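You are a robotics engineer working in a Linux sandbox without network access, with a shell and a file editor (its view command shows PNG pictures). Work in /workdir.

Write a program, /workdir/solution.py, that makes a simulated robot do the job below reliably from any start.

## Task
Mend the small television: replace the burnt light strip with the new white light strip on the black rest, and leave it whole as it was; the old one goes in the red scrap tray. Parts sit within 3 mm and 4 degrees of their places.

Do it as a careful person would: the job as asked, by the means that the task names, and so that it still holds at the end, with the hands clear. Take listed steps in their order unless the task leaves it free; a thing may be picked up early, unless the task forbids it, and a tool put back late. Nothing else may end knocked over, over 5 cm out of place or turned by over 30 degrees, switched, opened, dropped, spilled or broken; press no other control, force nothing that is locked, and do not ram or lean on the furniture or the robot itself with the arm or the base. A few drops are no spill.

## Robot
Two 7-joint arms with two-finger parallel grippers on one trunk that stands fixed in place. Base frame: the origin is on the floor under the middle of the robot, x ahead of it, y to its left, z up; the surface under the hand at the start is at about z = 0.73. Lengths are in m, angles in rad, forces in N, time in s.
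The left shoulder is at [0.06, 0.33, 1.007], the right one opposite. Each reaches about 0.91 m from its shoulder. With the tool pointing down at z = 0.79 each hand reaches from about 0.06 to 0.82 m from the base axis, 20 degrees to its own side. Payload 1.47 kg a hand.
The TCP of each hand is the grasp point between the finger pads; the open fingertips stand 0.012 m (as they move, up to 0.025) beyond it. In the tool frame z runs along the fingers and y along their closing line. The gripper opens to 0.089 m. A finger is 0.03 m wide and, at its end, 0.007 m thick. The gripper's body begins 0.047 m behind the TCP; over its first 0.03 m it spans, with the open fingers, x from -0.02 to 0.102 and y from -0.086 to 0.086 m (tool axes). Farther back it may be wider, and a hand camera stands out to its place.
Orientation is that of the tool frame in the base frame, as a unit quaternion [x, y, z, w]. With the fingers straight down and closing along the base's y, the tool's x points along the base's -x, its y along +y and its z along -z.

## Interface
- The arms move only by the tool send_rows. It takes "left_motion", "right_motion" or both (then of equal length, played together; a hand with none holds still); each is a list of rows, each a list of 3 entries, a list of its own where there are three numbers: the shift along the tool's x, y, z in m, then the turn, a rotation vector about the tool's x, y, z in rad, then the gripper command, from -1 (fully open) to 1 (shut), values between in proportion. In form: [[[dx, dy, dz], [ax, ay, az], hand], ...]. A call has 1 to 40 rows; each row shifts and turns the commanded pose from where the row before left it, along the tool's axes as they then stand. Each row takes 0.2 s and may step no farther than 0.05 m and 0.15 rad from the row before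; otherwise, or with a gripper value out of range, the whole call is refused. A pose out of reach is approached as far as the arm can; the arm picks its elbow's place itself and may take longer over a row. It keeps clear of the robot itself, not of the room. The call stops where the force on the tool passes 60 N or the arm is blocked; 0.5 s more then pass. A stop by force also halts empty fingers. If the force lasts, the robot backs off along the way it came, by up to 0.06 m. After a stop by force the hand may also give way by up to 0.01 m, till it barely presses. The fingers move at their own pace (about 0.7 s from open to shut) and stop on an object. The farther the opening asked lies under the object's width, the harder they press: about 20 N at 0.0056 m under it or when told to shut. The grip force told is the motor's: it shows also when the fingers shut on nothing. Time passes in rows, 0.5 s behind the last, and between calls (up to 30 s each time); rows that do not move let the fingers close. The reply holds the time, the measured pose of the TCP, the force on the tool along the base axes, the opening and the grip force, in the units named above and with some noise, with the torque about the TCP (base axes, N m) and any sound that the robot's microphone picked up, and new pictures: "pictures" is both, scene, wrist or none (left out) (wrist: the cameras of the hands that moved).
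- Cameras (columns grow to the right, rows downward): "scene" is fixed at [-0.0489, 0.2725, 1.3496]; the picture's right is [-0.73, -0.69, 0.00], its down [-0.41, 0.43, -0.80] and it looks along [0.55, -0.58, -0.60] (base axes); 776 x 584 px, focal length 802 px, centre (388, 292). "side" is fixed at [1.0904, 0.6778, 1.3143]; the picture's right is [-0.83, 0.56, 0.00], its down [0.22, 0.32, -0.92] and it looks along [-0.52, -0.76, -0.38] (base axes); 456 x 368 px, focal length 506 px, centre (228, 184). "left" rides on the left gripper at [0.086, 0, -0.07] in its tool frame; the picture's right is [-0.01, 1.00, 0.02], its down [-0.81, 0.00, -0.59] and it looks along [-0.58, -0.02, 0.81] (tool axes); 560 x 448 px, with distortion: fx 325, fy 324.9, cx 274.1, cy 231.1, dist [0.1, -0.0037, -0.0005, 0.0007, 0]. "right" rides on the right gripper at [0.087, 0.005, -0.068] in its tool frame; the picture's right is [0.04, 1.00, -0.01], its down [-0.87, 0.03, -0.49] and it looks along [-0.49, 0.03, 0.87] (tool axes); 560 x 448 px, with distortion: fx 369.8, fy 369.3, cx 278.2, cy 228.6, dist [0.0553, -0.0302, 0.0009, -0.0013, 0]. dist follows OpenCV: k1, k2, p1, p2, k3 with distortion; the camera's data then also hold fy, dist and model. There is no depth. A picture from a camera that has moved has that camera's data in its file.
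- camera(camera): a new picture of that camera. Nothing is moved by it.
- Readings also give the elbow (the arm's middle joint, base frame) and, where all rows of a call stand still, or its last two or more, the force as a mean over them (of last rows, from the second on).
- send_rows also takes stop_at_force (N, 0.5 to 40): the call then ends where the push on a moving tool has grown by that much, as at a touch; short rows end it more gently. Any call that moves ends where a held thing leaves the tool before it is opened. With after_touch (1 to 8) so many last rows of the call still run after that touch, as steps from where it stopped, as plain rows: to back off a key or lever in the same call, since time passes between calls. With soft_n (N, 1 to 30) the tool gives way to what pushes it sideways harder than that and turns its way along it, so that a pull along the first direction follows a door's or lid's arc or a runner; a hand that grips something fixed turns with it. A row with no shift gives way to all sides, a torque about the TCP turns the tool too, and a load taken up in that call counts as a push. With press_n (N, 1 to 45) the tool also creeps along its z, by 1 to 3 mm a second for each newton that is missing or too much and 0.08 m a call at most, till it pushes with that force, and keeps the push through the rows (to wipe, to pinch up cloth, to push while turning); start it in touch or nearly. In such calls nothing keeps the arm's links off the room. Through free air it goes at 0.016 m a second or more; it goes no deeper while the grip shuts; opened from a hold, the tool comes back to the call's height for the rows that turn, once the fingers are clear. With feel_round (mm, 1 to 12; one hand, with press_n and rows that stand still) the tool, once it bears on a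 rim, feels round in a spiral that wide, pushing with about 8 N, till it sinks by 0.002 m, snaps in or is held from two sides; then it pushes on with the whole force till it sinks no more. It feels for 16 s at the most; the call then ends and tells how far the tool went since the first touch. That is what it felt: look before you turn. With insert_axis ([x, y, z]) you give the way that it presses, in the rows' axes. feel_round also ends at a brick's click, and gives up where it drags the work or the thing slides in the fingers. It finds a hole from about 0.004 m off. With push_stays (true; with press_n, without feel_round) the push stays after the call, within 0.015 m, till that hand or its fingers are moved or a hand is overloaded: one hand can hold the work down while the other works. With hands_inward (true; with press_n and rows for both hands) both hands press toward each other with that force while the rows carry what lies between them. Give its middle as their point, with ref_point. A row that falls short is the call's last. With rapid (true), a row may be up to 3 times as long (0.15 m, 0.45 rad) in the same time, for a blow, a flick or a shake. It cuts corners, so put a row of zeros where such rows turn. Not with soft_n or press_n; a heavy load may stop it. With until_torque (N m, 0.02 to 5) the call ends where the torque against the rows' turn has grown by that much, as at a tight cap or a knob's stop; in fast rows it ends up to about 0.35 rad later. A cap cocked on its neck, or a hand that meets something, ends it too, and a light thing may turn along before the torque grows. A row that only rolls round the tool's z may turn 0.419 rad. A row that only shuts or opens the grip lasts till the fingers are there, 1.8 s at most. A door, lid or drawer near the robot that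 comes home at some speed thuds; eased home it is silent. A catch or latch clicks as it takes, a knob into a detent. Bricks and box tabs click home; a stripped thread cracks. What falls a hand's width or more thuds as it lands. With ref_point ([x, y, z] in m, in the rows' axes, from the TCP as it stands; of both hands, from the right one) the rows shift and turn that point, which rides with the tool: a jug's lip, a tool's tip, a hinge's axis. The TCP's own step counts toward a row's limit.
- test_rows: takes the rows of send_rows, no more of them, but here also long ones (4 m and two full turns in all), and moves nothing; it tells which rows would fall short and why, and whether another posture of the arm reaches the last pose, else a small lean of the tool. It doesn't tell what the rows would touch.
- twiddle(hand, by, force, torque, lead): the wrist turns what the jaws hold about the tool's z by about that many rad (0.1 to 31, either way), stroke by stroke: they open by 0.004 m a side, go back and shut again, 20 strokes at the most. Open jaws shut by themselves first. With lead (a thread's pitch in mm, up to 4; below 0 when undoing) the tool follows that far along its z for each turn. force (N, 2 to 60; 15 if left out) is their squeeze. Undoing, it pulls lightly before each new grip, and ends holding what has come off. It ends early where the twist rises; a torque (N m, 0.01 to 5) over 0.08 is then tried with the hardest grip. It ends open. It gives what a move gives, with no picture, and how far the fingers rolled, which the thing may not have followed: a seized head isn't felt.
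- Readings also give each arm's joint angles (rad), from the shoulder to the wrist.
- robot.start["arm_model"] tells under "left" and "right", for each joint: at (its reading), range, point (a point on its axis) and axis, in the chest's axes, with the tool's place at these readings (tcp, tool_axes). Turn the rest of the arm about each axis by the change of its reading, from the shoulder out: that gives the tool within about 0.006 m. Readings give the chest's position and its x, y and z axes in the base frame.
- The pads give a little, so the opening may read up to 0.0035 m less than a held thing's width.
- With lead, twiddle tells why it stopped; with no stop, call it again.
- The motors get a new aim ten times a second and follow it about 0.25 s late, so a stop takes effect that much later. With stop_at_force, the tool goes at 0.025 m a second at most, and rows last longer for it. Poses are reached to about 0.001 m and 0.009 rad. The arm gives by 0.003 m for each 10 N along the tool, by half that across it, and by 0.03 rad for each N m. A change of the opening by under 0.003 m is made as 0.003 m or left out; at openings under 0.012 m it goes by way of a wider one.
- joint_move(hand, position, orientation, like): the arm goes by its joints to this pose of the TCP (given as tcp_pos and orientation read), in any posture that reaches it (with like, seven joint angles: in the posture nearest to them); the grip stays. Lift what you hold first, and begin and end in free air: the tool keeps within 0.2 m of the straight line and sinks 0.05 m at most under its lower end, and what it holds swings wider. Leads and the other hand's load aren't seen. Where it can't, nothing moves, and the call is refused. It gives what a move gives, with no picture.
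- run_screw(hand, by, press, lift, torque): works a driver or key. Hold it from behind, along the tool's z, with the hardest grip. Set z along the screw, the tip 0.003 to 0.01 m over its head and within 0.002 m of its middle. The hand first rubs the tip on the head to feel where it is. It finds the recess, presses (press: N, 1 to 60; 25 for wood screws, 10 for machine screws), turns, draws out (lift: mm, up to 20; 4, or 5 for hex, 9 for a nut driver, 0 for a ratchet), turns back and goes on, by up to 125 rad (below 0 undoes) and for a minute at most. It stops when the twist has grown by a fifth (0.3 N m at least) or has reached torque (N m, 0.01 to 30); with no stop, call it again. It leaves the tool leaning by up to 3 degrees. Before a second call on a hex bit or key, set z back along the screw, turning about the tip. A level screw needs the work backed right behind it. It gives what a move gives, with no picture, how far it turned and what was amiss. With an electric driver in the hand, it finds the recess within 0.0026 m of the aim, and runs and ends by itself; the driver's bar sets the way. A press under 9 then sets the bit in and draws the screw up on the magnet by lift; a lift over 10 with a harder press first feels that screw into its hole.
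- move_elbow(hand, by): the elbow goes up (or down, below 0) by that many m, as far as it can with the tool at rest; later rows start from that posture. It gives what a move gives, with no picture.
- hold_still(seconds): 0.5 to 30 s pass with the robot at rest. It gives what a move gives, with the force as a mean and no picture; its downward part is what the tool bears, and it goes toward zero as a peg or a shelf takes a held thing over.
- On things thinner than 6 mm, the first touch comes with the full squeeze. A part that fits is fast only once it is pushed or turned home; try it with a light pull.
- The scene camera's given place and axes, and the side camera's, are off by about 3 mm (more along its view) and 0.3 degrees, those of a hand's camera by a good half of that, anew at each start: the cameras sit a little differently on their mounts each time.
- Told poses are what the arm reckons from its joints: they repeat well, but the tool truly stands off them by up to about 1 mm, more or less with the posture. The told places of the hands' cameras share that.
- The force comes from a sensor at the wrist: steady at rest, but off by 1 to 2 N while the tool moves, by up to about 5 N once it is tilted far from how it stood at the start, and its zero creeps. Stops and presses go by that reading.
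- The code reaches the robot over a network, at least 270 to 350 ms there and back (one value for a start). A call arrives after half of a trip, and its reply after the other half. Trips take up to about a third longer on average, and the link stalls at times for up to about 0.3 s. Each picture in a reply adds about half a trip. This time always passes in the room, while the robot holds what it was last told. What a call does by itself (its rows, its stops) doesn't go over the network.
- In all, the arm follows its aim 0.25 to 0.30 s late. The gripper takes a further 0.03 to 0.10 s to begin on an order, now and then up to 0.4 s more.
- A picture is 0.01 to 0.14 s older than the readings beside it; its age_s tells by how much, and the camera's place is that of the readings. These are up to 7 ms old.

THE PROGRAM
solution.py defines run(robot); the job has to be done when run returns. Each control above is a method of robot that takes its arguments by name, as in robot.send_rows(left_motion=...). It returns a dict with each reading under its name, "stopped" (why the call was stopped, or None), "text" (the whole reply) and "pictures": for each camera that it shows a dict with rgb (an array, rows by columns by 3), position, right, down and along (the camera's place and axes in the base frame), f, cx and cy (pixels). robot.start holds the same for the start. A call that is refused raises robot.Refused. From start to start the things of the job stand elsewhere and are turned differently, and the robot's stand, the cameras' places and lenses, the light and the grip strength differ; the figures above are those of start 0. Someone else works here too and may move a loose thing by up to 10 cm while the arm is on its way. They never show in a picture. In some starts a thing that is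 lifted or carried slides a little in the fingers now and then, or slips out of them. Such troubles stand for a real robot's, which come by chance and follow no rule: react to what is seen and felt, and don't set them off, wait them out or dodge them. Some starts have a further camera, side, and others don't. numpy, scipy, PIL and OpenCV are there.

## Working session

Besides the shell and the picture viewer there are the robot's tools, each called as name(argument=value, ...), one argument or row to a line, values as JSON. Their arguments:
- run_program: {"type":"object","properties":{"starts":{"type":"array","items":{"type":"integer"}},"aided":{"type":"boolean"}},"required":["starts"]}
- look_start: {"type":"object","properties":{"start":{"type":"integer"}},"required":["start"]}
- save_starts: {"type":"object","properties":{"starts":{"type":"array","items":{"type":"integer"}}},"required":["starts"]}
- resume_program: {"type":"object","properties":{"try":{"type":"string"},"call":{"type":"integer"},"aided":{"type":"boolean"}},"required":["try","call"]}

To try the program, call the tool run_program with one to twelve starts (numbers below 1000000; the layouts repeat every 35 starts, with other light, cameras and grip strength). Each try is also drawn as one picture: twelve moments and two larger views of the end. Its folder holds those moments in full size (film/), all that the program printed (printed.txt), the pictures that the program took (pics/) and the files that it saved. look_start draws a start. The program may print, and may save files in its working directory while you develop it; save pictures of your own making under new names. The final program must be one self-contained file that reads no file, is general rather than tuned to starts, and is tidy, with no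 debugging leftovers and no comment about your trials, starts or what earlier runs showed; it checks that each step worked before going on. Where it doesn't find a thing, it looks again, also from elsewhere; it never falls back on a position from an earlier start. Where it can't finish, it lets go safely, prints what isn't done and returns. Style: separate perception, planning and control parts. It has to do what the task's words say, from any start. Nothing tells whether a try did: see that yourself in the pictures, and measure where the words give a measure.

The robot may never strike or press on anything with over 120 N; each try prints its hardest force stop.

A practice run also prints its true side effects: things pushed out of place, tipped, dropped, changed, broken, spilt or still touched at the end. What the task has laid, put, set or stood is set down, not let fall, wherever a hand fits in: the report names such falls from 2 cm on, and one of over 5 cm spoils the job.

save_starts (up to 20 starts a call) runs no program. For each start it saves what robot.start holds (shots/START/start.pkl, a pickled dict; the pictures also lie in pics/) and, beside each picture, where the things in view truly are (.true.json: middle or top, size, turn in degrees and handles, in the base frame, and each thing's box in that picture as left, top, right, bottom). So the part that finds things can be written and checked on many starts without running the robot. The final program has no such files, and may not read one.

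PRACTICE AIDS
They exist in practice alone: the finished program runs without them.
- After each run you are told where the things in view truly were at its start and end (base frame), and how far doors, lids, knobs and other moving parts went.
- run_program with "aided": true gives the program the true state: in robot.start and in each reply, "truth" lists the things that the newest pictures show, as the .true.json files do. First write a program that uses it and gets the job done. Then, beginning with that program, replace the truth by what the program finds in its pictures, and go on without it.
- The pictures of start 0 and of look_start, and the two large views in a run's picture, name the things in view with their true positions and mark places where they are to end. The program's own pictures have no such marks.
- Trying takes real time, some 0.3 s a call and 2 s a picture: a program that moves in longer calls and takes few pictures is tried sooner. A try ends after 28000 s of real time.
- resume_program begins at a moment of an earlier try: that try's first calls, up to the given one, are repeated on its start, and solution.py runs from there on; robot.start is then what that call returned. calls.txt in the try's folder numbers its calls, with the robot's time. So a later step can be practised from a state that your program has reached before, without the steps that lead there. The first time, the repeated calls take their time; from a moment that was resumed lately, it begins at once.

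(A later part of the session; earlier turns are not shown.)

```bash
cd /workdir && cat src/40_planning.py
```

```text
# =============================================================================
# Planning
# =============================================================================

YAWS = np.radians(np.arange(0, 360, 22.5))
TRAVEL_HEIGHT = 0.12     # of an empty hand above the table
HOVER = 0.06             # of a hand above its grip, for a last look
WRIST = -0.247 * Z       # in the tool frame
ARM_GAP = 0.015          # between the balls that cover the two arms
NOTHING = np.zeros((0, 4))
STATION_RINGS = (0.22, 0.22), (0.3, 0.34), (0.38, 0.18), (0.48, 0.36), (0.55, 0.2)    # reach and height


def cheapest(options, further_cost):
    """Of (cost, option) pairs, the option with the least cost plus further cost; None if all are infinite."""
    best, least = None, np.inf
    for cost, option in sorted(options, key=lambda pair: pair[0]):
        if cost >= least:
            break
        total = cost + further_cost(option)
        if total < least:
            best, least = option, total
    return best


def gap_between(balls, others):
    return (cdist(balls[:, :3], others[:, :3]) - balls[:, 3:] - others[:, 3]).min(initial=np.inf)


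def rim_of(points):
    """Points along the four sides of the level rectangle that encloses these points at their top."""
    corners = np.insert(cv2.boxPoints(cv2.minAreaRect(np.float32(points[:, :2]))), 2, points[:, 2].max(), axis=1)
    return np.linspace(corners, np.roll(corners, 1, 0), 6, axis=1).reshape(-1, 3)


def hidden_share(eye, rim, balls):
    """How much of a rim the balls hide from an eye: of its long or of its short sides, whichever is more."""
    rays, middles = rim - eye, balls[:, :3] - eye
    along = middles @ unit(rays).T
    hits = (np.sum(middles ** 2, 1)[:, None] - along ** 2 < balls[:, 3:] ** 2) & (along > 0) & (balls[:, 2:3] > rim[0, 2] + 0.01)
    return hits.any(0).reshape(2, 2, -1).mean((0, 2)).max()


def overlap(corners, others):
    """Whether two convex bodies overlap as seen from above."""
    outlines = (cv2.convexHull(np.float32(1000 * points[:, :2])) for points in (corners, others))
    return cv2.intersectConvexConvex(*outlines)[0] > 0


class Arm:
    """One arm's kinematics. Postures are kept inside the joints' ranges, with the elbow up."""
    RANGE = np.array([(-2.3, 2.3), (-1.5, 1.9), (-1, 1), (0.55, 3.1), (-1.9, 1.9), (-0.45, 2.55), (-2.75, 2.75)])
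    USED_JOINTS = [0, 1, 3, 4, 5, 6]

    def __init__(self, start, hand):
        model = start["arm_model"][hand]
        chest = pose_of(np.transpose(start["chest axes"]), start["chest position"])
        self.told_joints = np.array(model["at"])
        self.points, self.axes = apply(chest, model["point"]), unit(np.array(model["axis"]) @ chest[:3, :3].T)
        self.told_tool = chest @ pose_of(Rotation.from_matrix(np.transpose(model["tool_axes"])).as_matrix(), model["tcp"])
        self.shoulder, self.side = self.points[0], SIDE[hand]

    def chain(self, joints):
        """The tool's pose, and a point and the direction of each joint's axis."""
        moved, points, axes = np.eye(4), [], []
        for point, axis, angle in zip(self.points, self.axes, joints - self.told_joints):
            points.append(apply(moved, point))
            axes.append(moved[:3, :3] @ axis)
            rotation = cv2.Rodrigues(axis * angle)[0]
            moved = moved @ pose_of(rotation, point - rotation @ point)
        return moved @ self.told_tool, np.array(points), np.array(axes)

    def leeway(self, joints):
        return min(np.min(joints - self.RANGE[:, 0]), np.min(self.RANGE[:, 1] - joints))

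    def posture(self, tool):
        """Joint angles that reach this pose, or None."""
        wrist = apply(tool, WRIST) - self.shoulder
        if np.linalg.norm(wrist) > 0.72:
            return None
        bearing, sign = np.arctan2(wrist[1], wrist[0]), np.sign(self.axes[0, 2])
        roll = (bearing - yaw_of(tool)) % (2 * np.pi) - np.pi
        joints = np.array([sign * bearing, 0.4, 0, 1.8, 0, 1.0, sign * roll])
        for _ in range(18):
            reached, points, axes = self.chain(joints)
            error = np.append(tool[:3, 3] - reached[:3, 3], 0.3 * rotation_vector(tool @ inverse(reached)))
            if np.linalg.norm(error) < 2e-4:
                joints = (joints + np.pi) % (2 * np.pi) - np.pi
                return joints if self.leeway(joints) > 0 else None
            jacobian = np.hstack([np.cross(axes, reached[:3, 3] - points), 0.3 * axes])[self.USED_JOINTS]
            step = np.linalg.solve(jacobian @ jacobian.T + 1e-5 * np.eye(6), jacobian @ error)
            joints[self.USED_JOINTS] += step * min(1, 0.5 / np.abs(step).max())
        return None

    def skeleton(self, joints):
        """Points along the middle of the links, which bulge outward at the elbow and before the wrist."""
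        tool, points, axes = self.chain(joints)
        wrist, (elbow_out, back, wrist_out) = points[5], self.side * axes[3:6]
        return np.array([points[0], points[2], points[3] + 0.07 * elbow_out, wrist + 0.3 * back, wrist + 0.17 * back,
                         wrist + 0.03 * back + 0.07 * wrist_out, wrist - 0.025 * wrist_out,
                         apply(tool, WRIST), apply(tool, -0.17 * Z)])

    def balls(self, joints, opening):
        """Rows of x, y, z and radius that cover the hand and the links."""
        skeleton = self.skeleton(joints)
        links = np.vstack([np.linspace(start, end, 2 + int(np.linalg.norm(end - start) / 0.05))
                           for start, end in zip(skeleton, skeleton[1:])])
        hand = apply(self.chain(joints)[0], hand_points(round(opening, 3), 0.03))
        return np.vstack([np.insert(hand, 3, 0.012, axis=1), np.insert(links, 3, 0.06, axis=1)])


def open_width(part):
    """How far the fingers open to go round a part."""
    return round(part.grip_width + (0.022 if isinstance(part, Panel) else 0.014), 3)


def pinch(part, spot, yaw, lean, rise):
    """Fingers round a spot of a part, down to its height. Leaning ones take it nearer to their lower corner,
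    where their end has risen by `rise`."""
    inset = np.clip(rise / max(abs(np.sin(lean)), 1e-9), 0.005, FINGER_HALF_WIDTH)
    contact = shift(np.sign(lean) * (inset - FINGER_HALF_WIDTH), 0, tip_length(part.grip_width))
    return shift(*spot) @ raised(downward(yaw, lean), inset * abs(np.sin(lean))) @ inverse(contact)


def grips(part):
    """Ways to hold a part, as (cost, the tool's pose in the part's frame)."""
    if isinstance(part, Panel):    # by the middle of a long side of its frame
        for side, yaw, lean, y in itertools.product((-1, 1), (-np.pi / 2, np.pi / 2), (0, -0.12, 0.12), (0, -0.02, 0.02)):
            spot = side * (part.half[0] - part.rim / 2), y, 0.0015 - part.depth
            yield 0.3 * (side > 0) + 4 * abs(lean) + 30 * abs(y), pinch(part, spot, yaw, lean, 1)
        return
    gap, rise = (0.0002, 0.0012) if isinstance(part, Strip) else (0.0035, 0.002)    # a strip by its middle lens
    for yaw, lean in itertools.product(YAWS, np.radians([0, 8, -8, 16, -16, 24, -24, 32, 40])):
        yield abs(lean) + 0.3 * abs(np.cos(yaw)), pinch(part, gap * Z, yaw, lean, rise)


def pries(screen, case):
    """Ways to pry the screen off, as (cost, grip, prop, the propped wall's normal) in the screen's frame.

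    One hand grips the frame in a near corner. The other, shut and slanting, presses its fingertips against
    the case's wall just below, so that their friction holds the case down.
    """
    fingertips = box_corners((-FINGER_HALF_WIDTH, FINGER_HALF_WIDTH), (-0.007, 0.007), (tip_length(0.0),))
    for corner, axis, lean, roll, swing, slant in itertools.product(
            (-X - Y, -X + Y), (X, Y), (0, -0.12, -0.24), (-1, 1), np.linspace(-0.75, 0.75, 7), (0.87, 0.75)):
        outward = corner * axis
        yaw = np.arctan2(outward[1], outward[0])
        spot = corner * np.append(screen.half - screen.rim / 2, 0) - outward * (screen.rim / 2 + FINGER_HALF_WIDTH + 0.003)
        grip = pinch(screen, spot + (0.0015 - screen.depth) * Z, yaw, lean, 1)
        slanted = turn(Z, yaw + swing) @ turn(Y, slant) @ downward(roll * np.pi / 2)
        tips = apply(slanted, fingertips)
        foremost = tips[tips @ outward < np.min(tips @ outward) + 1e-4].mean(0)
        contact = corner * np.append(case.half, 0) - 0.014 * (corner - outward) + (screen.bottom - 0.006) * Z
        cost = 0.05 * abs(outward[0]) - lean + 0.25 * abs(swing) - 0.5 * slant
        yield cost, grip, shift(*contact - foremost) @ slanted, outward


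def approach_to(prop, outward):
    """Where the propping hand waits, and from where it feels for the wall."""
    return shift(*0.1 * outward + 0.08 * Z) @ prop, shift(*0.008 * outward) @ prop


@dataclass
class Route:
    """Straight up to `leave`, by the joints through the (pose, posture) stations, and straight on to the target."""
    leave: np.ndarray
    stations: list
    swept: np.ndarray


class Planner:
    """Chooses poses and paths. `state` tells the hands' joints, poses and openings and is only read."""

    def __init__(self, start, state):
        self.state, self.bench = state, None
        self.arms = {hand: Arm(start, hand) for hand in HANDS}
        self.cameras = {hand: View(start["pictures"][hand]) for hand in HANDS}
        self.known_open = np.vstack([self.body(hand)[:, :2] for hand in HANDS])
        self.bounds = self.wall = self.stations = None
        self.vain_eyes, self.tried_grips = [], []    # of the step at hand: a further attempt looks and grips elsewhere

    def forget_attempts(self):
        self.vain_eyes, self.tried_grips = [], []

    def use(self, bench):
        """The hands keep over the mat and where the robot has been; the links keep off the wall at the mat's end."""
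        self.bench = bench
        i, j = np.nonzero(bench.bare_mat)
        mat = np.vstack([np.column_stack([bench.grid.xs[i], bench.grid.ys[j]]), bench.case.corners(margin=0.03)[:, :2]])
        hull = ConvexHull(np.vstack([self.known_open, mat]))
        self.known_open, self.bounds = hull.points[hull.vertices], hull.equations
        yaw = np.radians((cv2.minAreaRect(np.float32(1000 * mat))[2] + 45) % 90 - 45)
        to_wall = np.array([np.sin(yaw), -np.cos(yaw)])
        self.wall = to_wall, max(np.max(mat @ to_wall) + 0.035, self.arms["right"].shoulder[:2] @ to_wall + 0.071)
        self.stations = {hand: list(self.spread_stations(hand, yaw)) for hand in HANDS}

    def spread_stations(self, hand, ahead):
        """(pose, posture) pairs well above the table, from the outside inward, to wait at or to pass through."""
        for bearing, (reach, height), roll in itertools.product(
                ahead + np.radians(np.arange(75, -46, -15)) * SIDE[hand], STATION_RINGS, (1, 2, 3)):
            tool = (level((*self.arms[hand].shoulder[:2], self.bench.table + height), bearing)
                    @ shift(reach) @ downward(roll * np.pi / 2))
            posture = self.posture(hand, tool) if tool[0, 3] > 0.2 and self.has_room(tool, FULL_OPENING, 0.02) else None
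            if posture is not None:
                yield tool, posture

    def out_of_bounds(self, points):
        return np.max(points[:, :2] @ self.bounds[:, :2].T + self.bounds[:, 2])

    def wall_gap(self, hand, joints):
        to_wall, limit = self.wall
        return limit - np.max(self.arms[hand].skeleton(joints)[:, :2] @ to_wall)

    def posture(self, hand, tool):
        """Joint angles that reach this pose with room to spare, or None."""
        joints = self.arms[hand].posture(tool)
        fine = joints is not None and self.arms[hand].leeway(joints) > 0.12 and self.wall_gap(hand, joints) > 0
        return joints if fine else None

    def body(self, hand):
        return self.arms[hand].balls(self.state.joints(hand), self.state.opening(hand))

    def bodies_at(self, hand, tools, opening):
        arm = self.arms[hand]
        postures = [arm.posture(tool) for tool in tools]
        return np.vstack([arm.balls(self.state.joints(hand) if joints is None else joints, opening) for joints in postures])

    def effort(self, hand, *tools):
        """A small cost for going to these poses in turn, and for nearness to the wall; infinite if one is out of reach."""
        joints, cost = self.state.joints(hand), 0.0
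        for index, tool in enumerate(tools):
            posture = self.posture(hand, tool)
            if posture is None or (index and abs(posture[6] - joints[6]) > 2.5):
                return np.inf
            joints, cost = posture, cost + self.swing_cost(hand, joints, posture)
        return cost

    def swing_cost(self, hand, joints, posture):
        return 0.015 * np.abs(posture - joints).sum() + 2 * max(0.0, 0.025 - self.wall_gap(hand, posture))

    def station_gaps(self, hand, room):
        """(gap, pose, posture) of each station, with the gap that an arm waiting there leaves to a room."""
        for tool, posture in self.stations[hand]:
            yield gap_between(self.arms[hand].balls(posture, self.state.opening(hand)), room), tool, posture

    def crowding(self, hand, room):
        """A cost if the other arm has to leave this room; infinite if it has nowhere to go."""
        if gap_between(room, self.body(OTHER[hand])) > 2 * ARM_GAP:
            return 0.0
        return next((cost for least, cost in ((0.11, 0.05), (0.05, 0.3))
                     if any(gap > least for gap, _, _ in self.station_gaps(OTHER[hand], room))), np.inf)

    def has_room(self, tool, opening, margin, ignoring=()):
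        """Whether a hand stays off the table, the parts, the walls and the leaflet that leans behind the set."""
        points = apply(tool, hand_points(round(opening, 3), 0.006 if margin < 0.005 else 0.015))
        case, heights = self.bench.case, points[:, 2] - self.bench.table
        behind = apply(inverse(case.pose), points)[:, 0] - case.half[0]
        if heights.min() < margin or np.any(behind > 0.7 * heights) or self.out_of_bounds(points) > 0.08:
            return False
        for part in self.bench.placed_parts():
            if part not in ignoring:
                local = apply(inverse(part.pose), points[heights < 0.12 + margin])
                blocks = (grown(block, margin).T for block in part.blocks())
                if any(np.all((local > low) & (local < high), 1).any() for low, high in blocks):
                    return False
        return True

    def swing_room(self, hand, postures, opening, obstacle):
        """Balls that cover an arm as it swings through these postures; None if it would meet something.
        An arm that is already near the wall or the obstacle only mustn't get nearer."""
        arm = self.arms[hand]
        swept = [arm.balls(postures[0], opening)]
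        least_wall_gap = min(-0.008, self.wall_gap(hand, postures[0]) - 0.002)
        least_gap = min(ARM_GAP, gap_between(swept[0], obstacle) - 0.003)
        for first, last in zip(postures, postures[1:]):
            for joints in np.linspace(first, last, 3 + int(np.abs(last - first).max() / 0.2))[:0:-1]:
< truncated 45 characters >, opening))
                if (gap_between(swept[-1], obstacle) < least_gap or self.wall_gap(hand, joints) < least_wall_gap
                        or not self.has_room(arm.chain(joints)[0], opening, 0.02)):
                    return None
        return np.vstack(swept[1:])

    def route(self, hand, target, opening, obstacle=NOTHING, detours=True):
        """An empty hand's way to a pose: straight, else in one swing above the parts, else in two. None if blocked."""
        start, opening = self.state.tool(hand), round(opening, 3)
        arrived = self.bodies_at(hand, [target], opening)
        if gap_between(arrived, obstacle) < ARM_GAP:
            return None
        if self.is_near(hand, target):
            line = steps_between(start, target, 9)
            swept = self.bodies_at(hand, line[1::2], opening)
            if (self.effort(hand, *line[1::2]) < np.inf and all(self.has_room(tool, opening, 0.005) for tool in line)
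                    and gap_between(swept, obstacle) > ARM_GAP):
                return Route(start, [], swept)
        leave, arm = self.aloft(start, opening), self.arms[hand]
        first, last = arm.posture(leave), arm.posture(self.aloft(target, opening))
        if last is None:
            return None
        if first is None or difference(start, leave)[0] < 0.005:
            first = self.state.joints(hand)
        for vias in itertools.chain([[]], self.detours(hand, first, last) if detours else []):
            swept = self.swing_room(hand, [first, *vias, last], opening, obstacle)
            if swept is not None:
                stations = [(arm.chain(joints)[0], joints) for joints in (*vias, last)]
                return Route(leave, stations, np.vstack([swept, arrived]))
        return None

    def is_near(self, hand, target):
        """Whether a pose is near enough for a straight line; on a long one the elbow drifts sideways."""
        posture = self.posture(hand, target)
        if posture is None:
            return False
        change = np.abs(posture - self.state.joints(hand))
        return change.sum() < 2.7 and (change[[0, 2]].sum() < 0.3 or difference(self.state.tool(hand), target)[0] < 0.07)

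    def aloft(self, tool, opening):
        lowest = apply(tool, hand_points(round(opening, 3), 0.03))[:, 2].min()
        return raised(tool, max(0, self.bench.table + TRAVEL_HEIGHT - lowest))

    def detours(self, hand, first, last):
        """Lists of postures to pass through, the shortest first: a station, or the arm drawn aside, up or in."""
        options = [[posture] for _, posture in self.stations[hand]]
        for aside, (shoulder, elbow) in itertools.product((0, -0.3, 0.3, -0.6, 0.6), ((0, 0), (-0.3, 0), (-0.45, 0.45), (0, -0.3))):
            drawn = np.array([aside, shoulder, 0, elbow, 0, -shoulder - elbow, 0])
            options += [[first + drawn], [last + drawn], [first + drawn, last + drawn]]
        yield from sorted((vias for vias in options if min(map(self.arms[hand].leeway, vias)) > 0),
                          key=lambda vias: np.linalg.norm(np.diff([first, *vias, last], axis=0), axis=1).sum())

    def waiting_pose(self, hand, swept):
        """Where a hand can best wait while the other arm sweeps this room; None if it can't do better than it stands."""
        opening, other, now = self.state.opening(hand), self.body(OTHER[hand]), gap_between(self.body(hand), swept)
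        options = [(self.swing_cost(hand, self.state.joints(hand), posture) - min(gap, 0.1) - 20 * min(gap, 2 * ARM_GAP), tool)
                   for gap, tool, posture in self.station_gaps(hand, swept) if gap > now + 0.005]
        for detours in (False, True):
            for _, tool in sorted(options, key=lambda option: option[0])[:8 if detours else None]:
                if self.route(hand, tool, opening, other, detours):
                    return tool
        return None

    def resting_pose(self, hand):
        """A station high above the table, ahead of the hand's shoulder and a little away from the wall."""
        ahead, joints = self.arms[hand].shoulder + (0.3, 0.06, 0.1), self.state.joints(hand)
        return min(self.stations[hand], key=lambda station: np.linalg.norm(station[0][:3, 3] - ahead)
                   + self.swing_cost(hand, joints, station[1]))[0]

    def viewpoint(self, hands, points, obstacle=NOTHING, unlike=()):
        """A hand, and its pose, whose camera has a clear view of the points from nearby and from other sides than `unlike`."""
        middle, rim, options = points.mean(0), rim_of(points), []
        for hand in hands:
            mount, fingers = self.state.mounts[hand], finger_balls(self.state.opening(hand))
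            in_the_way = np.vstack([obstacle, self.body(OTHER[hand])])
            for yaw, lean, upward in itertools.product(YAWS, (0, 0.35, -0.25, -0.5, 0.7, 1.0), (0.12, 0.3)):
                turned = downward(yaw, lean) @ mount
                sight = turned[:3, :3] @ unit(np.array([0, -upward, 1]))
                repeat = sum(max(0, sight @ unit(middle - eye) - 0.8) for eye in (*unlike, *self.vain_eyes))
                cameras = ((away, pose_of(turned[:3, :3], middle - away * sight)) for away in np.arange(0.17, 0.65, 0.025))
                framing = (pair for pair in cameras if self.cameras[hand].frames(points, pair[1]))
                for away, camera in itertools.islice(framing, 0, 12, 2):
                    tool = camera @ inverse(mount)
                    balls = np.vstack([in_the_way, np.column_stack([apply(tool, fingers[:, :3]), fingers[:, 3]])])
                    hidden = hidden_share(camera[:3, 3], rim, balls)
                    options.append((away + 0.4 * (1 + sight[2]) + 2 * repeat + 1.5 * hidden ** 2, (hand, tool)))

        def further_cost(option):
            hand, tool = option
            effort, opening = self.effort(hand, tool), self.state.opening(hand)
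            if effort == np.inf or not self.has_room(tool, opening, 0.025) or self.posture(hand, self.aloft(tool, opening)) is None:
                return np.inf
            body, across = self.bodies_at(hand, [tool], opening), max(0, -SIDE[hand] * apply(tool, WRIST)[1])
            return effort + 0.5 * across + 2 * self.crowding(hand, body) if gap_between(body, obstacle) > 2 * ARM_GAP else np.inf
        return cheapest(options, further_cost)

    def sidestep(self, hand, points):
        """A pose, turned as the hand is now but well away, from which its camera still takes in the points."""
        def further_cost(tool):
            fine = self.cameras[hand].frames(points, tool @ self.state.mounts[hand]) and self.has_room(tool, FULL_OPENING, 0.04)
            if not fine:
                return np.inf
            return self.effort(hand, tool) + 0.2 * self.crowding(hand, self.bodies_at(hand, [tool], FULL_OPENING))
        directions = unit(box_corners(*[(-1, 0, 1)] * 3))
        return cheapest([(-length, shift(*length * direction) @ self.state.tool(hand))
                         for length in (0.18, 0.14, 0.1) for direction in directions if direction.any()], further_cost)

    def grip_effort(self, hand, part, grip, places):
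        """The cost of holding a part by this grip where it is and at the other places."""
        poses, opening = (part.pose, *places), open_width(part)
        effort = self.effort(hand, *(tool for pose in poses for tool in (self.aloft(pose @ grip, opening), pose @ grip)))
        if effort == np.inf or not all(self.has_room(pose @ grip, opening, 0.001, [part]) for pose in poses):
            return np.inf
        tool = part.pose @ grip
        repeats = sum(difference(tool, tried)[0] < 0.015 and abs(tool[:3, 1] @ tried[:3, 1]) > 0.9 for tried in self.tried_grips)
        room = np.vstack([self.carry_room(hand, part, grip, [pose]) for pose in poses])
        return effort + 0.25 * repeats + self.crowding(hand, room)

    def grip(self, part, *places, hands=HANDS):
        """The hand and the grip with which to bring a part to these places, or None."""
        options = [(cost, (hand, grip)) for cost, grip in grips(part) for hand in hands]
        return cheapest(options, lambda option: self.grip_effort(option[0], part, option[1], places))

    def righting(self, post, place):
        """The hand, the grip and the pose with which to stand a toppled post in a place, or None.
        The hand may not turn far enough, but a post that leans a little tips onto its foot by itself."""
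        above = inverse(post.pose) @ level(apply(post.pose, post.middle), yaw_of(post.pose))
        holds = [(hand, above @ downward(yaw, lean) @ shift(aside, 0, 0.003 - tip_length(post.grip_width))) for hand, yaw, lean, aside
                 in itertools.product(HANDS, (0, np.pi), np.radians(np.arange(-24, 49, 8)), (-0.009, 0, 0.009))]
        holds = [(hand, grip) for hand, grip in holds if self.grip_effort(hand, post, grip, []) < np.inf]
        goals = [(4 * tilt ** 2, level(place[:3, 3] + 0.002 * Z, yaw_of(post.pose) + yaw) @ turn_about(post.half[0] * X, Y, tilt))
                 for tilt in (0, 0.25, 0.45, 0.6) for yaw in np.linspace(-2.4, 2.4, 13)]
        return cheapest([(cost, (*hold, goal)) for cost, goal in goals for hold in holds],
                        lambda option: 0.1 * self.grip_effort(option[0], post, option[1], option[2:]))

    def fingertip_on(self, part, spot):
        """A hand, and its pose in the part's frame, that puts its shut fingertips on a spot; or None."""
        options = [(abs(lean), (hand, shift(*spot) @ downward(yaw, lean) @ shift(z=-tip_length(0.0))))
                   for hand, yaw, lean in itertools.product(HANDS, YAWS, (0, 0.2, -0.2, 0.4))]

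        def further_cost(option):
            hand, tool = option[0], part.pose @ option[1]
            effort = self.effort(hand, self.aloft(tool, 0.0), tool)
            fine = effort < np.inf and self.has_room(tool, 0.0, 0.005, [part])
            return effort + self.crowding(hand, self.bodies_at(hand, [tool], 0.0)) if fine else np.inf
        return cheapest(options, further_cost)

    def pry(self):
        """The pulling hand, its grip, the other hand's prop and the propped wall's normal; or None."""
        screen = self.bench.screen

        def further_cost(option):
            hand, grip, prop, outward = option
            waiting, near = (screen.pose @ pose for pose in approach_to(prop, outward))
            effort = self.effort(OTHER[hand], self.aloft(waiting, 0.0), waiting, near)
            if effort == np.inf or not all(self.has_room(tool, 0.0, 0.001) for tool in (waiting, raised(near, -0.008))):
                return np.inf
            puller = self.bodies_at(hand, [screen.pose @ grip], open_width(screen))
            gaps = [gap_between(puller, self.bodies_at(OTHER[hand], [tool], 0.0)) for tool in (waiting, near)]
            fine = gaps[0] > 2 * ARM_GAP and gaps[1] > -0.015    # the hands' balls are generous
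            return effort + self.grip_effort(hand, screen, grip, []) if fine else np.inf
        return cheapest([(cost, (hand, *way)) for cost, *way in pries(screen, self.bench.case) for hand in HANDS], further_cost)

    def parking_places(self, part):
        """(cost, pose) of the bare places where a panel fits. Other things stand close round the mat, so its edge is shunned."""
        bench, places = self.bench, []
        free = bench.bare.copy()
        for other in bench.placed_parts():
            if other is not part:
                cells = np.column_stack(bench.grid.cells(other.corners(margin=0.005))[::-1])
                cv2.fillConvexPoly(free, cv2.convexHull(cells.astype(np.int32)), 0)
        room, room_on_mat = (bench.grid.inset(area) for area in (free, bench.bare_mat))
        footprint = box_surface((*part.box()[:2], (0, 0)), 0.012)[::2]
        for x, y, yaw in itertools.product(np.arange(-0.2, 0.11, 0.025), np.arange(-0.45, 0.46, 0.01), np.linspace(-1.56, 1.56, 13)):
            pose = bench.on_table(part, bench.case.pose @ level((x, y, 0), yaw))
            cells = bench.grid.cells(apply(pose, footprint))
            if room[cells].min() > 0.008:
                merit = 4 * min(room[cells].min(), 0.04) + 15 * min(room_on_mat[cells].min(), 0.03) + bench.bare_mat[cells].mean()
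                places.append((np.hypot(x, y) + 0.1 * abs(yaw) - merit, pose))
        return places

    def parking(self, part):
        """The hand, the grip and the place with which to lay a panel aside, or None. The diffuser may go onto the screen."""
        bench, places = self.bench, self.parking_places(part)
        if part is bench.diffuser:
            places.append((-2.0, raised(bench.on_table(bench.screen, bench.screen.pose), -part.bottom)))
        holds = [(cost, hand, grip) for hand, (cost, grip) in itertools.product(HANDS, grips(part))
                 if self.grip_effort(hand, part, grip, []) < np.inf]
        options = [(cost + place_cost, (hand, grip, place)) for place_cost, place in places for cost, hand, grip in holds]
        return cheapest(options, lambda option: 0.3 * self.grip_effort(option[0], part, option[1], option[2:]))

    def carry_path(self, part, goal):
        """A held part's poses on a way that skims what lies below and ends just above the goal."""
        case, (length, angle) = self.bench.case, difference(part.pose, goal)
        poses = steps_between(part.pose, goal, int(max(length / 0.025, angle / 0.1)) + 1)
        back = case.pose[:3, 0]    # no corner may swing out toward the leaflet
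        reaches = np.array([np.max(part.corners(pose) @ back) for pose in poses])
        excess = np.maximum(reaches - np.linspace(reaches[0], reaches[-1], len(poses)), 0)
        poses = [shift(*-amount * back) @ pose for pose, amount in zip(poses, excess)]
        others = [other.corners() for other in self.bench.placed_parts() if other is not part]
        tops = np.array([max([self.bench.table + 0.012] + [corners[:, 2].max() for corners in others
                                                           if overlap(part.corners(pose, 0.03), corners)])
                         for pose in poses])
        tops = np.minimum(np.maximum.accumulate(tops), np.maximum.accumulate(tops[::-1])[::-1])
        if isinstance(part, Post) and case.covers(part.corners()):    # it only has to clear the pins and the lenses
            tops[:] = case.pose[2, 3] - case.depth + 0.005
        clearance = 0.025 if isinstance(part, Panel) else 0.01    # a panel may sag in the grip
        return [raised(pose, top + clearance - part.corners(pose)[:, 2].min()) for pose, top in zip(poses, tops)]

    def carry_room(self, hand, part, grip, path):
        """Balls that cover the arm and its load along a path."""
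        stations = path[::3] + path[-1:]
        load = np.vstack([apply(pose, box_surface(part.box(), 0.04)) for pose in stations])
        arm = self.bodies_at(hand, [pose @ grip for pose in stations + [raised(path[-1], HOVER)]], open_width(part))
        return np.vstack([arm, np.insert(load, 3, 0.02, axis=1)])
```

```bash
cd /workdir && cat dev/tail.py; cat dev/r.sh; cat dev/sub.py; ls runs | tail -12; grep -n "class Post" -A32 src/30_parts.py
```

```text
# ----------------------------------------------------------------- development only
import pickle as _pk, time as _time, traceback as _tb
np.set_printoptions(suppress=True, precision=4, linewidth=200)
import builtins as _bi
_LOGF = open('log.txt', 'w')
def print(*a):
    _bi.print(*a, file=_LOGF, flush=True)
    if not str(a[0]).startswith((' ', '==', 'TROUBLE')): _bi.print(*a)
class _Log:
    def __init__(s, robot, n=0):
        s._r = robot; s.start = robot.start; s.Refused = robot.Refused; s.n = n; s.truth = []; s.t = 0
    def __getattr__(s, name):
        f = getattr(s._r, name)
        def call(**kw):
            try: rep = f(**kw)
            except s.Refused as e:
                print('   REFUSED', name, e); raise
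            s.n += 1
            if rep.get('truth') and name == 'camera': s.truth = rep['truth']
            if name != 'camera':
                h = kw.get('hand') or ('left' if 'left_motion' in kw else 'right'); s.t = rep['time_s']
                extra = [l[:150] for l in rep['text'].split('\n') if not l.startswith(('left_', 'right_', 'chest', 'time_s')) and 'joints allow' not in l]
                extra = [('touch' if 'changed by as much' in l else l) for l in extra]
                print('  %d %s %s%s t%.0f p%s F%s w%.4f q3=%.2f q7=%.2f %s' % (s.n, name[:5], h[0], len(kw.get(h + '_motion', [])) or '', rep['time_s'], rep[h + '_tcp_pos'],
                      rep.get(h + '_mean force', rep[h + '_ft_force']), rep[h + '_gripper_width'], rep[h + '_joint angles'][2], rep[h + '_joint angles'][6], extra or ''), *([rep[h + '_ft_torque']] if _STEP == 2 else []))
                if 'left_motion' in kw and 'right_motion' in kw: print('          r p%s F%s w%.4f' % (rep['right_tcp_pos'], rep.get('right_mean force', rep['right_ft_force']), rep['right_gripper_width']))
            return rep
        return call
class _P(_pk.Pickler):
    def persistent_id(s, o):
        if isinstance(o, _Log): return 'robot'
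        if isinstance(o, type) and globals().get(o.__name__) is o and o.__module__ == __name__: return o.__name__
class _U(_pk.Unpickler):
    def persistent_load(s, k): return _L if k == 'robot' else globals()[k]
View.__getstate__ = lambda s: {**s.__dict__, 'rgb': s.rgb.astype(np.uint8), '_channels': {}}
def _setstate(s, d): s.__dict__.update(d); s.rgb = s.rgb.astype(np.float32)
View.__setstate__ = _setstate
def _dump(o, name):
    with open(name, 'wb') as f: _P(f).dump(o)
_look = Worker.look
def _look2(s, camera):
    v = _look(s, camera); v.n = _L.n; print('  %d look %s' % (_L.n, camera))
    b = s.bench
    _dump(dict(view=v, truth=_L.truth, parts=b.placed_parts() if b else []), 'v%03d.pkl' % _L.n); return v
Worker.look = _look2
_TRUE = {'screen': 'silver-framed screen', 'diffuser': 'white diffuser panel', 'case': 'small television case', 'burnt strip': 'burnt light strip',
         'new strip': 'white light strip', 'post': 'blue support post', 'scrap tray': 'red scrap tray'}
_best = best_sighting
def best_sighting(part, views, guesses, freedom, slack=0.005, leniency=0.0, partly=False):
    s = _best(part, views, guesses, freedom, slack, leniency, partly); ok = s is not None
    if ok and leniency == 1.0: return s
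    if not ok and guesses: s = max((fit(part, views, g, freedom, slack) for g in guesses), key=lambda s: s.support * s.share)
    if s:
        mid = apply(s.pose, (0, 0, (part.top + part.bottom) / 2)); err = ''
        ts = [t for t in _L.truth if t['name'] == _TRUE[part.name]]
        if ts:
            t = min(ts, key=lambda t: np.linalg.norm(mid - t['centre']))
            err = 'ERR %s %.1f' % (((mid - t['centre']) * 1000).round(1), (np.degrees(yaw_of(s.pose)) - t['yaw']) % 180 - 90)
        print('     %s %s %s %s size %.4f n%d %.2f moved %s %s' % ('saw' if ok else 'MISSED', part.name, s.pose[:3, 3], np.degrees([yaw_of(s.pose), s.pose[2, 0], s.pose[2, 1]]).round(1),
              s.growth * part.scale, s.support, s.share, ((s.pose[:3, 3] - guesses[0][:3, 3]) * 1000).round(1), err))
    return s if ok else None
_lower = Worker.lower
def _lower2(s, goal):
    name = s.hold.part.name; r = _lower(s, goal); print('     short %s %.1f' % (name, 1000 * r)); return r
Worker.lower = _lower2
if DROPS:
    _move_held = Worker.move_held
    _rng = None; _plan = None; _cnt = {}
    def _move_held2(s, *poses, step=0.025):
        global _rng, _plan
        if _rng is None:
            _rng = np.random.default_rng(int(abs(s.bench.table) * 1e7))
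            _plan = [DROPS[i] for i in _rng.permutation(len(DROPS))[:NDROPS]]; print('DROPS', _plan)
        hand, part, grip = vars(s.hold).values()
        if len(poses) > 2 and _STEP in _plan:
            _plan.remove(_STEP)
            k = int(_rng.integers(2, len(poses) + 1)); print('DROP', part.name, k, len(poses))
            s.make_way(OTHER[hand], s.planner.carry_room(hand, part, grip, list(poses)))
            s.bench.take_from_set(part)
            s.hands.move(hand, *(p @ grip for p in poses[:k]), step=step)
            if isinstance(part, Post):
                tip = raised(poses[k - 1], 0.018) @ grip; tip = turn_about(poses[k - 1][:3, 3] + 0.025 * Z, tip[:3, 1], 0.85 - np.arcsin(tip[2, 0])) @ tip
                if s.planner.posture(hand, tip) is not None and s.planner.has_room(tip, 0.03, 0.002, [part]) and gap_between(s.planner.bodies_at(hand, [tip], 0.03), s.planner.body(OTHER[hand])) > 0.01:
                    s.hands.move(hand, raised(poses[k - 1], 0.018) @ grip, tip); poses = [tip @ inverse(grip)] * (k + 1); print('DROP tilted')
            s.hands.asked_openings[hand] = open_width(part)
            s.hands.move(hand, *[poses[min(k, len(poses) - 1)] @ grip] * 3, step=step)
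            s.hands.readings[hand + '_gripper_width'] = 0.0
            s.check_hold()
        _move_held(s, *poses, step=step)
    Worker.move_held = _move_held2
_run, _steps, _Repair = run, Repair.steps, Repair
def run(robot):
    global _L
    _L = _Log(robot, RESUME[2] if RESUME else 0)
    def steps(s):
        def wrap(i, name, step):
            def go():
                global _STEP; _STEP = i
                print('== step %d %s: call %d t%.0f cpu %.0f' % (i, name, _L.n, _L.t, _time.process_time()))
                if i: _dump(s, 'state%d_%d.pkl' % (i, _L.n))
                if i == STOP: raise SystemExit
                try: step()
                except Trouble as e:
                    print('TROUBLE', name, '->', e); raise
            return name, go
        return [wrap(i, *x) for i, x in enumerate(_steps(s))][RESUME[1] if RESUME else 0:]
    Repair.steps = steps
    if RESUME:
        old = _U(open('/workdir/runs/%s/state%d_%d.pkl' % RESUME, 'rb')).load()
        Repair.__init__ = lambda s, robot: s.__dict__.update(old.__dict__)
    try: _run(_L)
    except SystemExit: pass
    print('END call %d t%.0f cpu %.0f' % (_L.n, _L.t, _time.process_time()))
for d in /workdir/runs/$1_*; do echo "## $(basename $d) $(tail -1 $d/log.txt | cut -c1-150)"; grep -E "TROUBLE|MISSED|leant|REFUSED|thud|left the|slid|slip|crack|Traceback" $d/log.txt | cut -c1-${W:-190} | head -${N:-12}; grep "short" $d/log.txt | awk '{printf "%s %s, ", substr($2,1,3), $NF}'; echo; done
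def sub(f,a,b):
    f='/workdir/'+f
    s=open(f).read(); assert s.count(a)==1,(f,a,s.count(a)); open(f,'w').write(s.replace(a,b))

G='src/10_geometry.py'; V='src/20_view.py'; T='src/30_parts.py'; F='src/35_finding.py'; P='src/40_planning.py'; C='src/50_control.py'; S='src/60_skills.py'; J='src/70_job.py'
def cut(f,a,b,new):
    s=open('/workdir/'+f).read(); i=s.index(a); j=s.index(b,i) if b else len(s); open('/workdir/'+f,'w').write(s[:i]+new+s[j:])
041_start43
041_start45
041_start46
042_start38
042_start43
042_start48
042_start51
042_start52
042_start54
042_start55
042_start56
043_start52
163:class Post(Part):
164-    """A support post, a cylinder with a pointed top; the origin is in the middle of its foot."""
165-    channel = BLUENESS
166-    least_support = 16
167-
168-    def __init__(self, scale):
169-        super().__init__("post", scale, (0.007, 0.007), (0.0, 0.0184))
170-        self.grip_width, self.middle = scale * 0.014, scale * 0.007 * Z
171-        rings = ((0.007, 0.0), (0.007, 0.013), (0.001, 0.0184))
172-        self.skin = scale * np.vstack([circle(height * Z, radius, 36).points for radius, height in rings])
173-
174-    def edges(self, eye=None):
175-        middle = self.skin.mean(0)
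176-        sight, *across = np.linalg.svd([middle - eye])[2]
177-        rays = self.skin - eye
178-        flat = 1000 * (rays @ np.transpose(across)) / (rays @ sight)[:, None]
179-        corners = self.skin[cv2.convexHull(flat.astype(np.float32), returnPoints=False).ravel()]
180-        following = np.roll(corners, 1, 0)
181-        points = (corners + following) / 2
182-        return Edges(points, unit(following - corners), unit(middle - points))
183-
184-
185-class Case(Hollow):
186-    """The open case, with a seat for a strip on either side (-1, 1) and a pin at either end of each."""
187-    search_cell = 0.002
188-    least_support, least_share = 20, 0.65
189-    edge_tolerance = 0.0011    # the strips have play on their pins
190-
191-    def __init__(self, scale):
192-        super().__init__("case", scale, (0.080, 0.129), height=0.038, rim=0.004, depth=0.026)
193-        self.strip = Strip(scale, burnt=False)    # the sound one
194-        self.filled_seats = (-1, 1)
195-        self.pin_height = scale * 0.007    # above a seated strip
```

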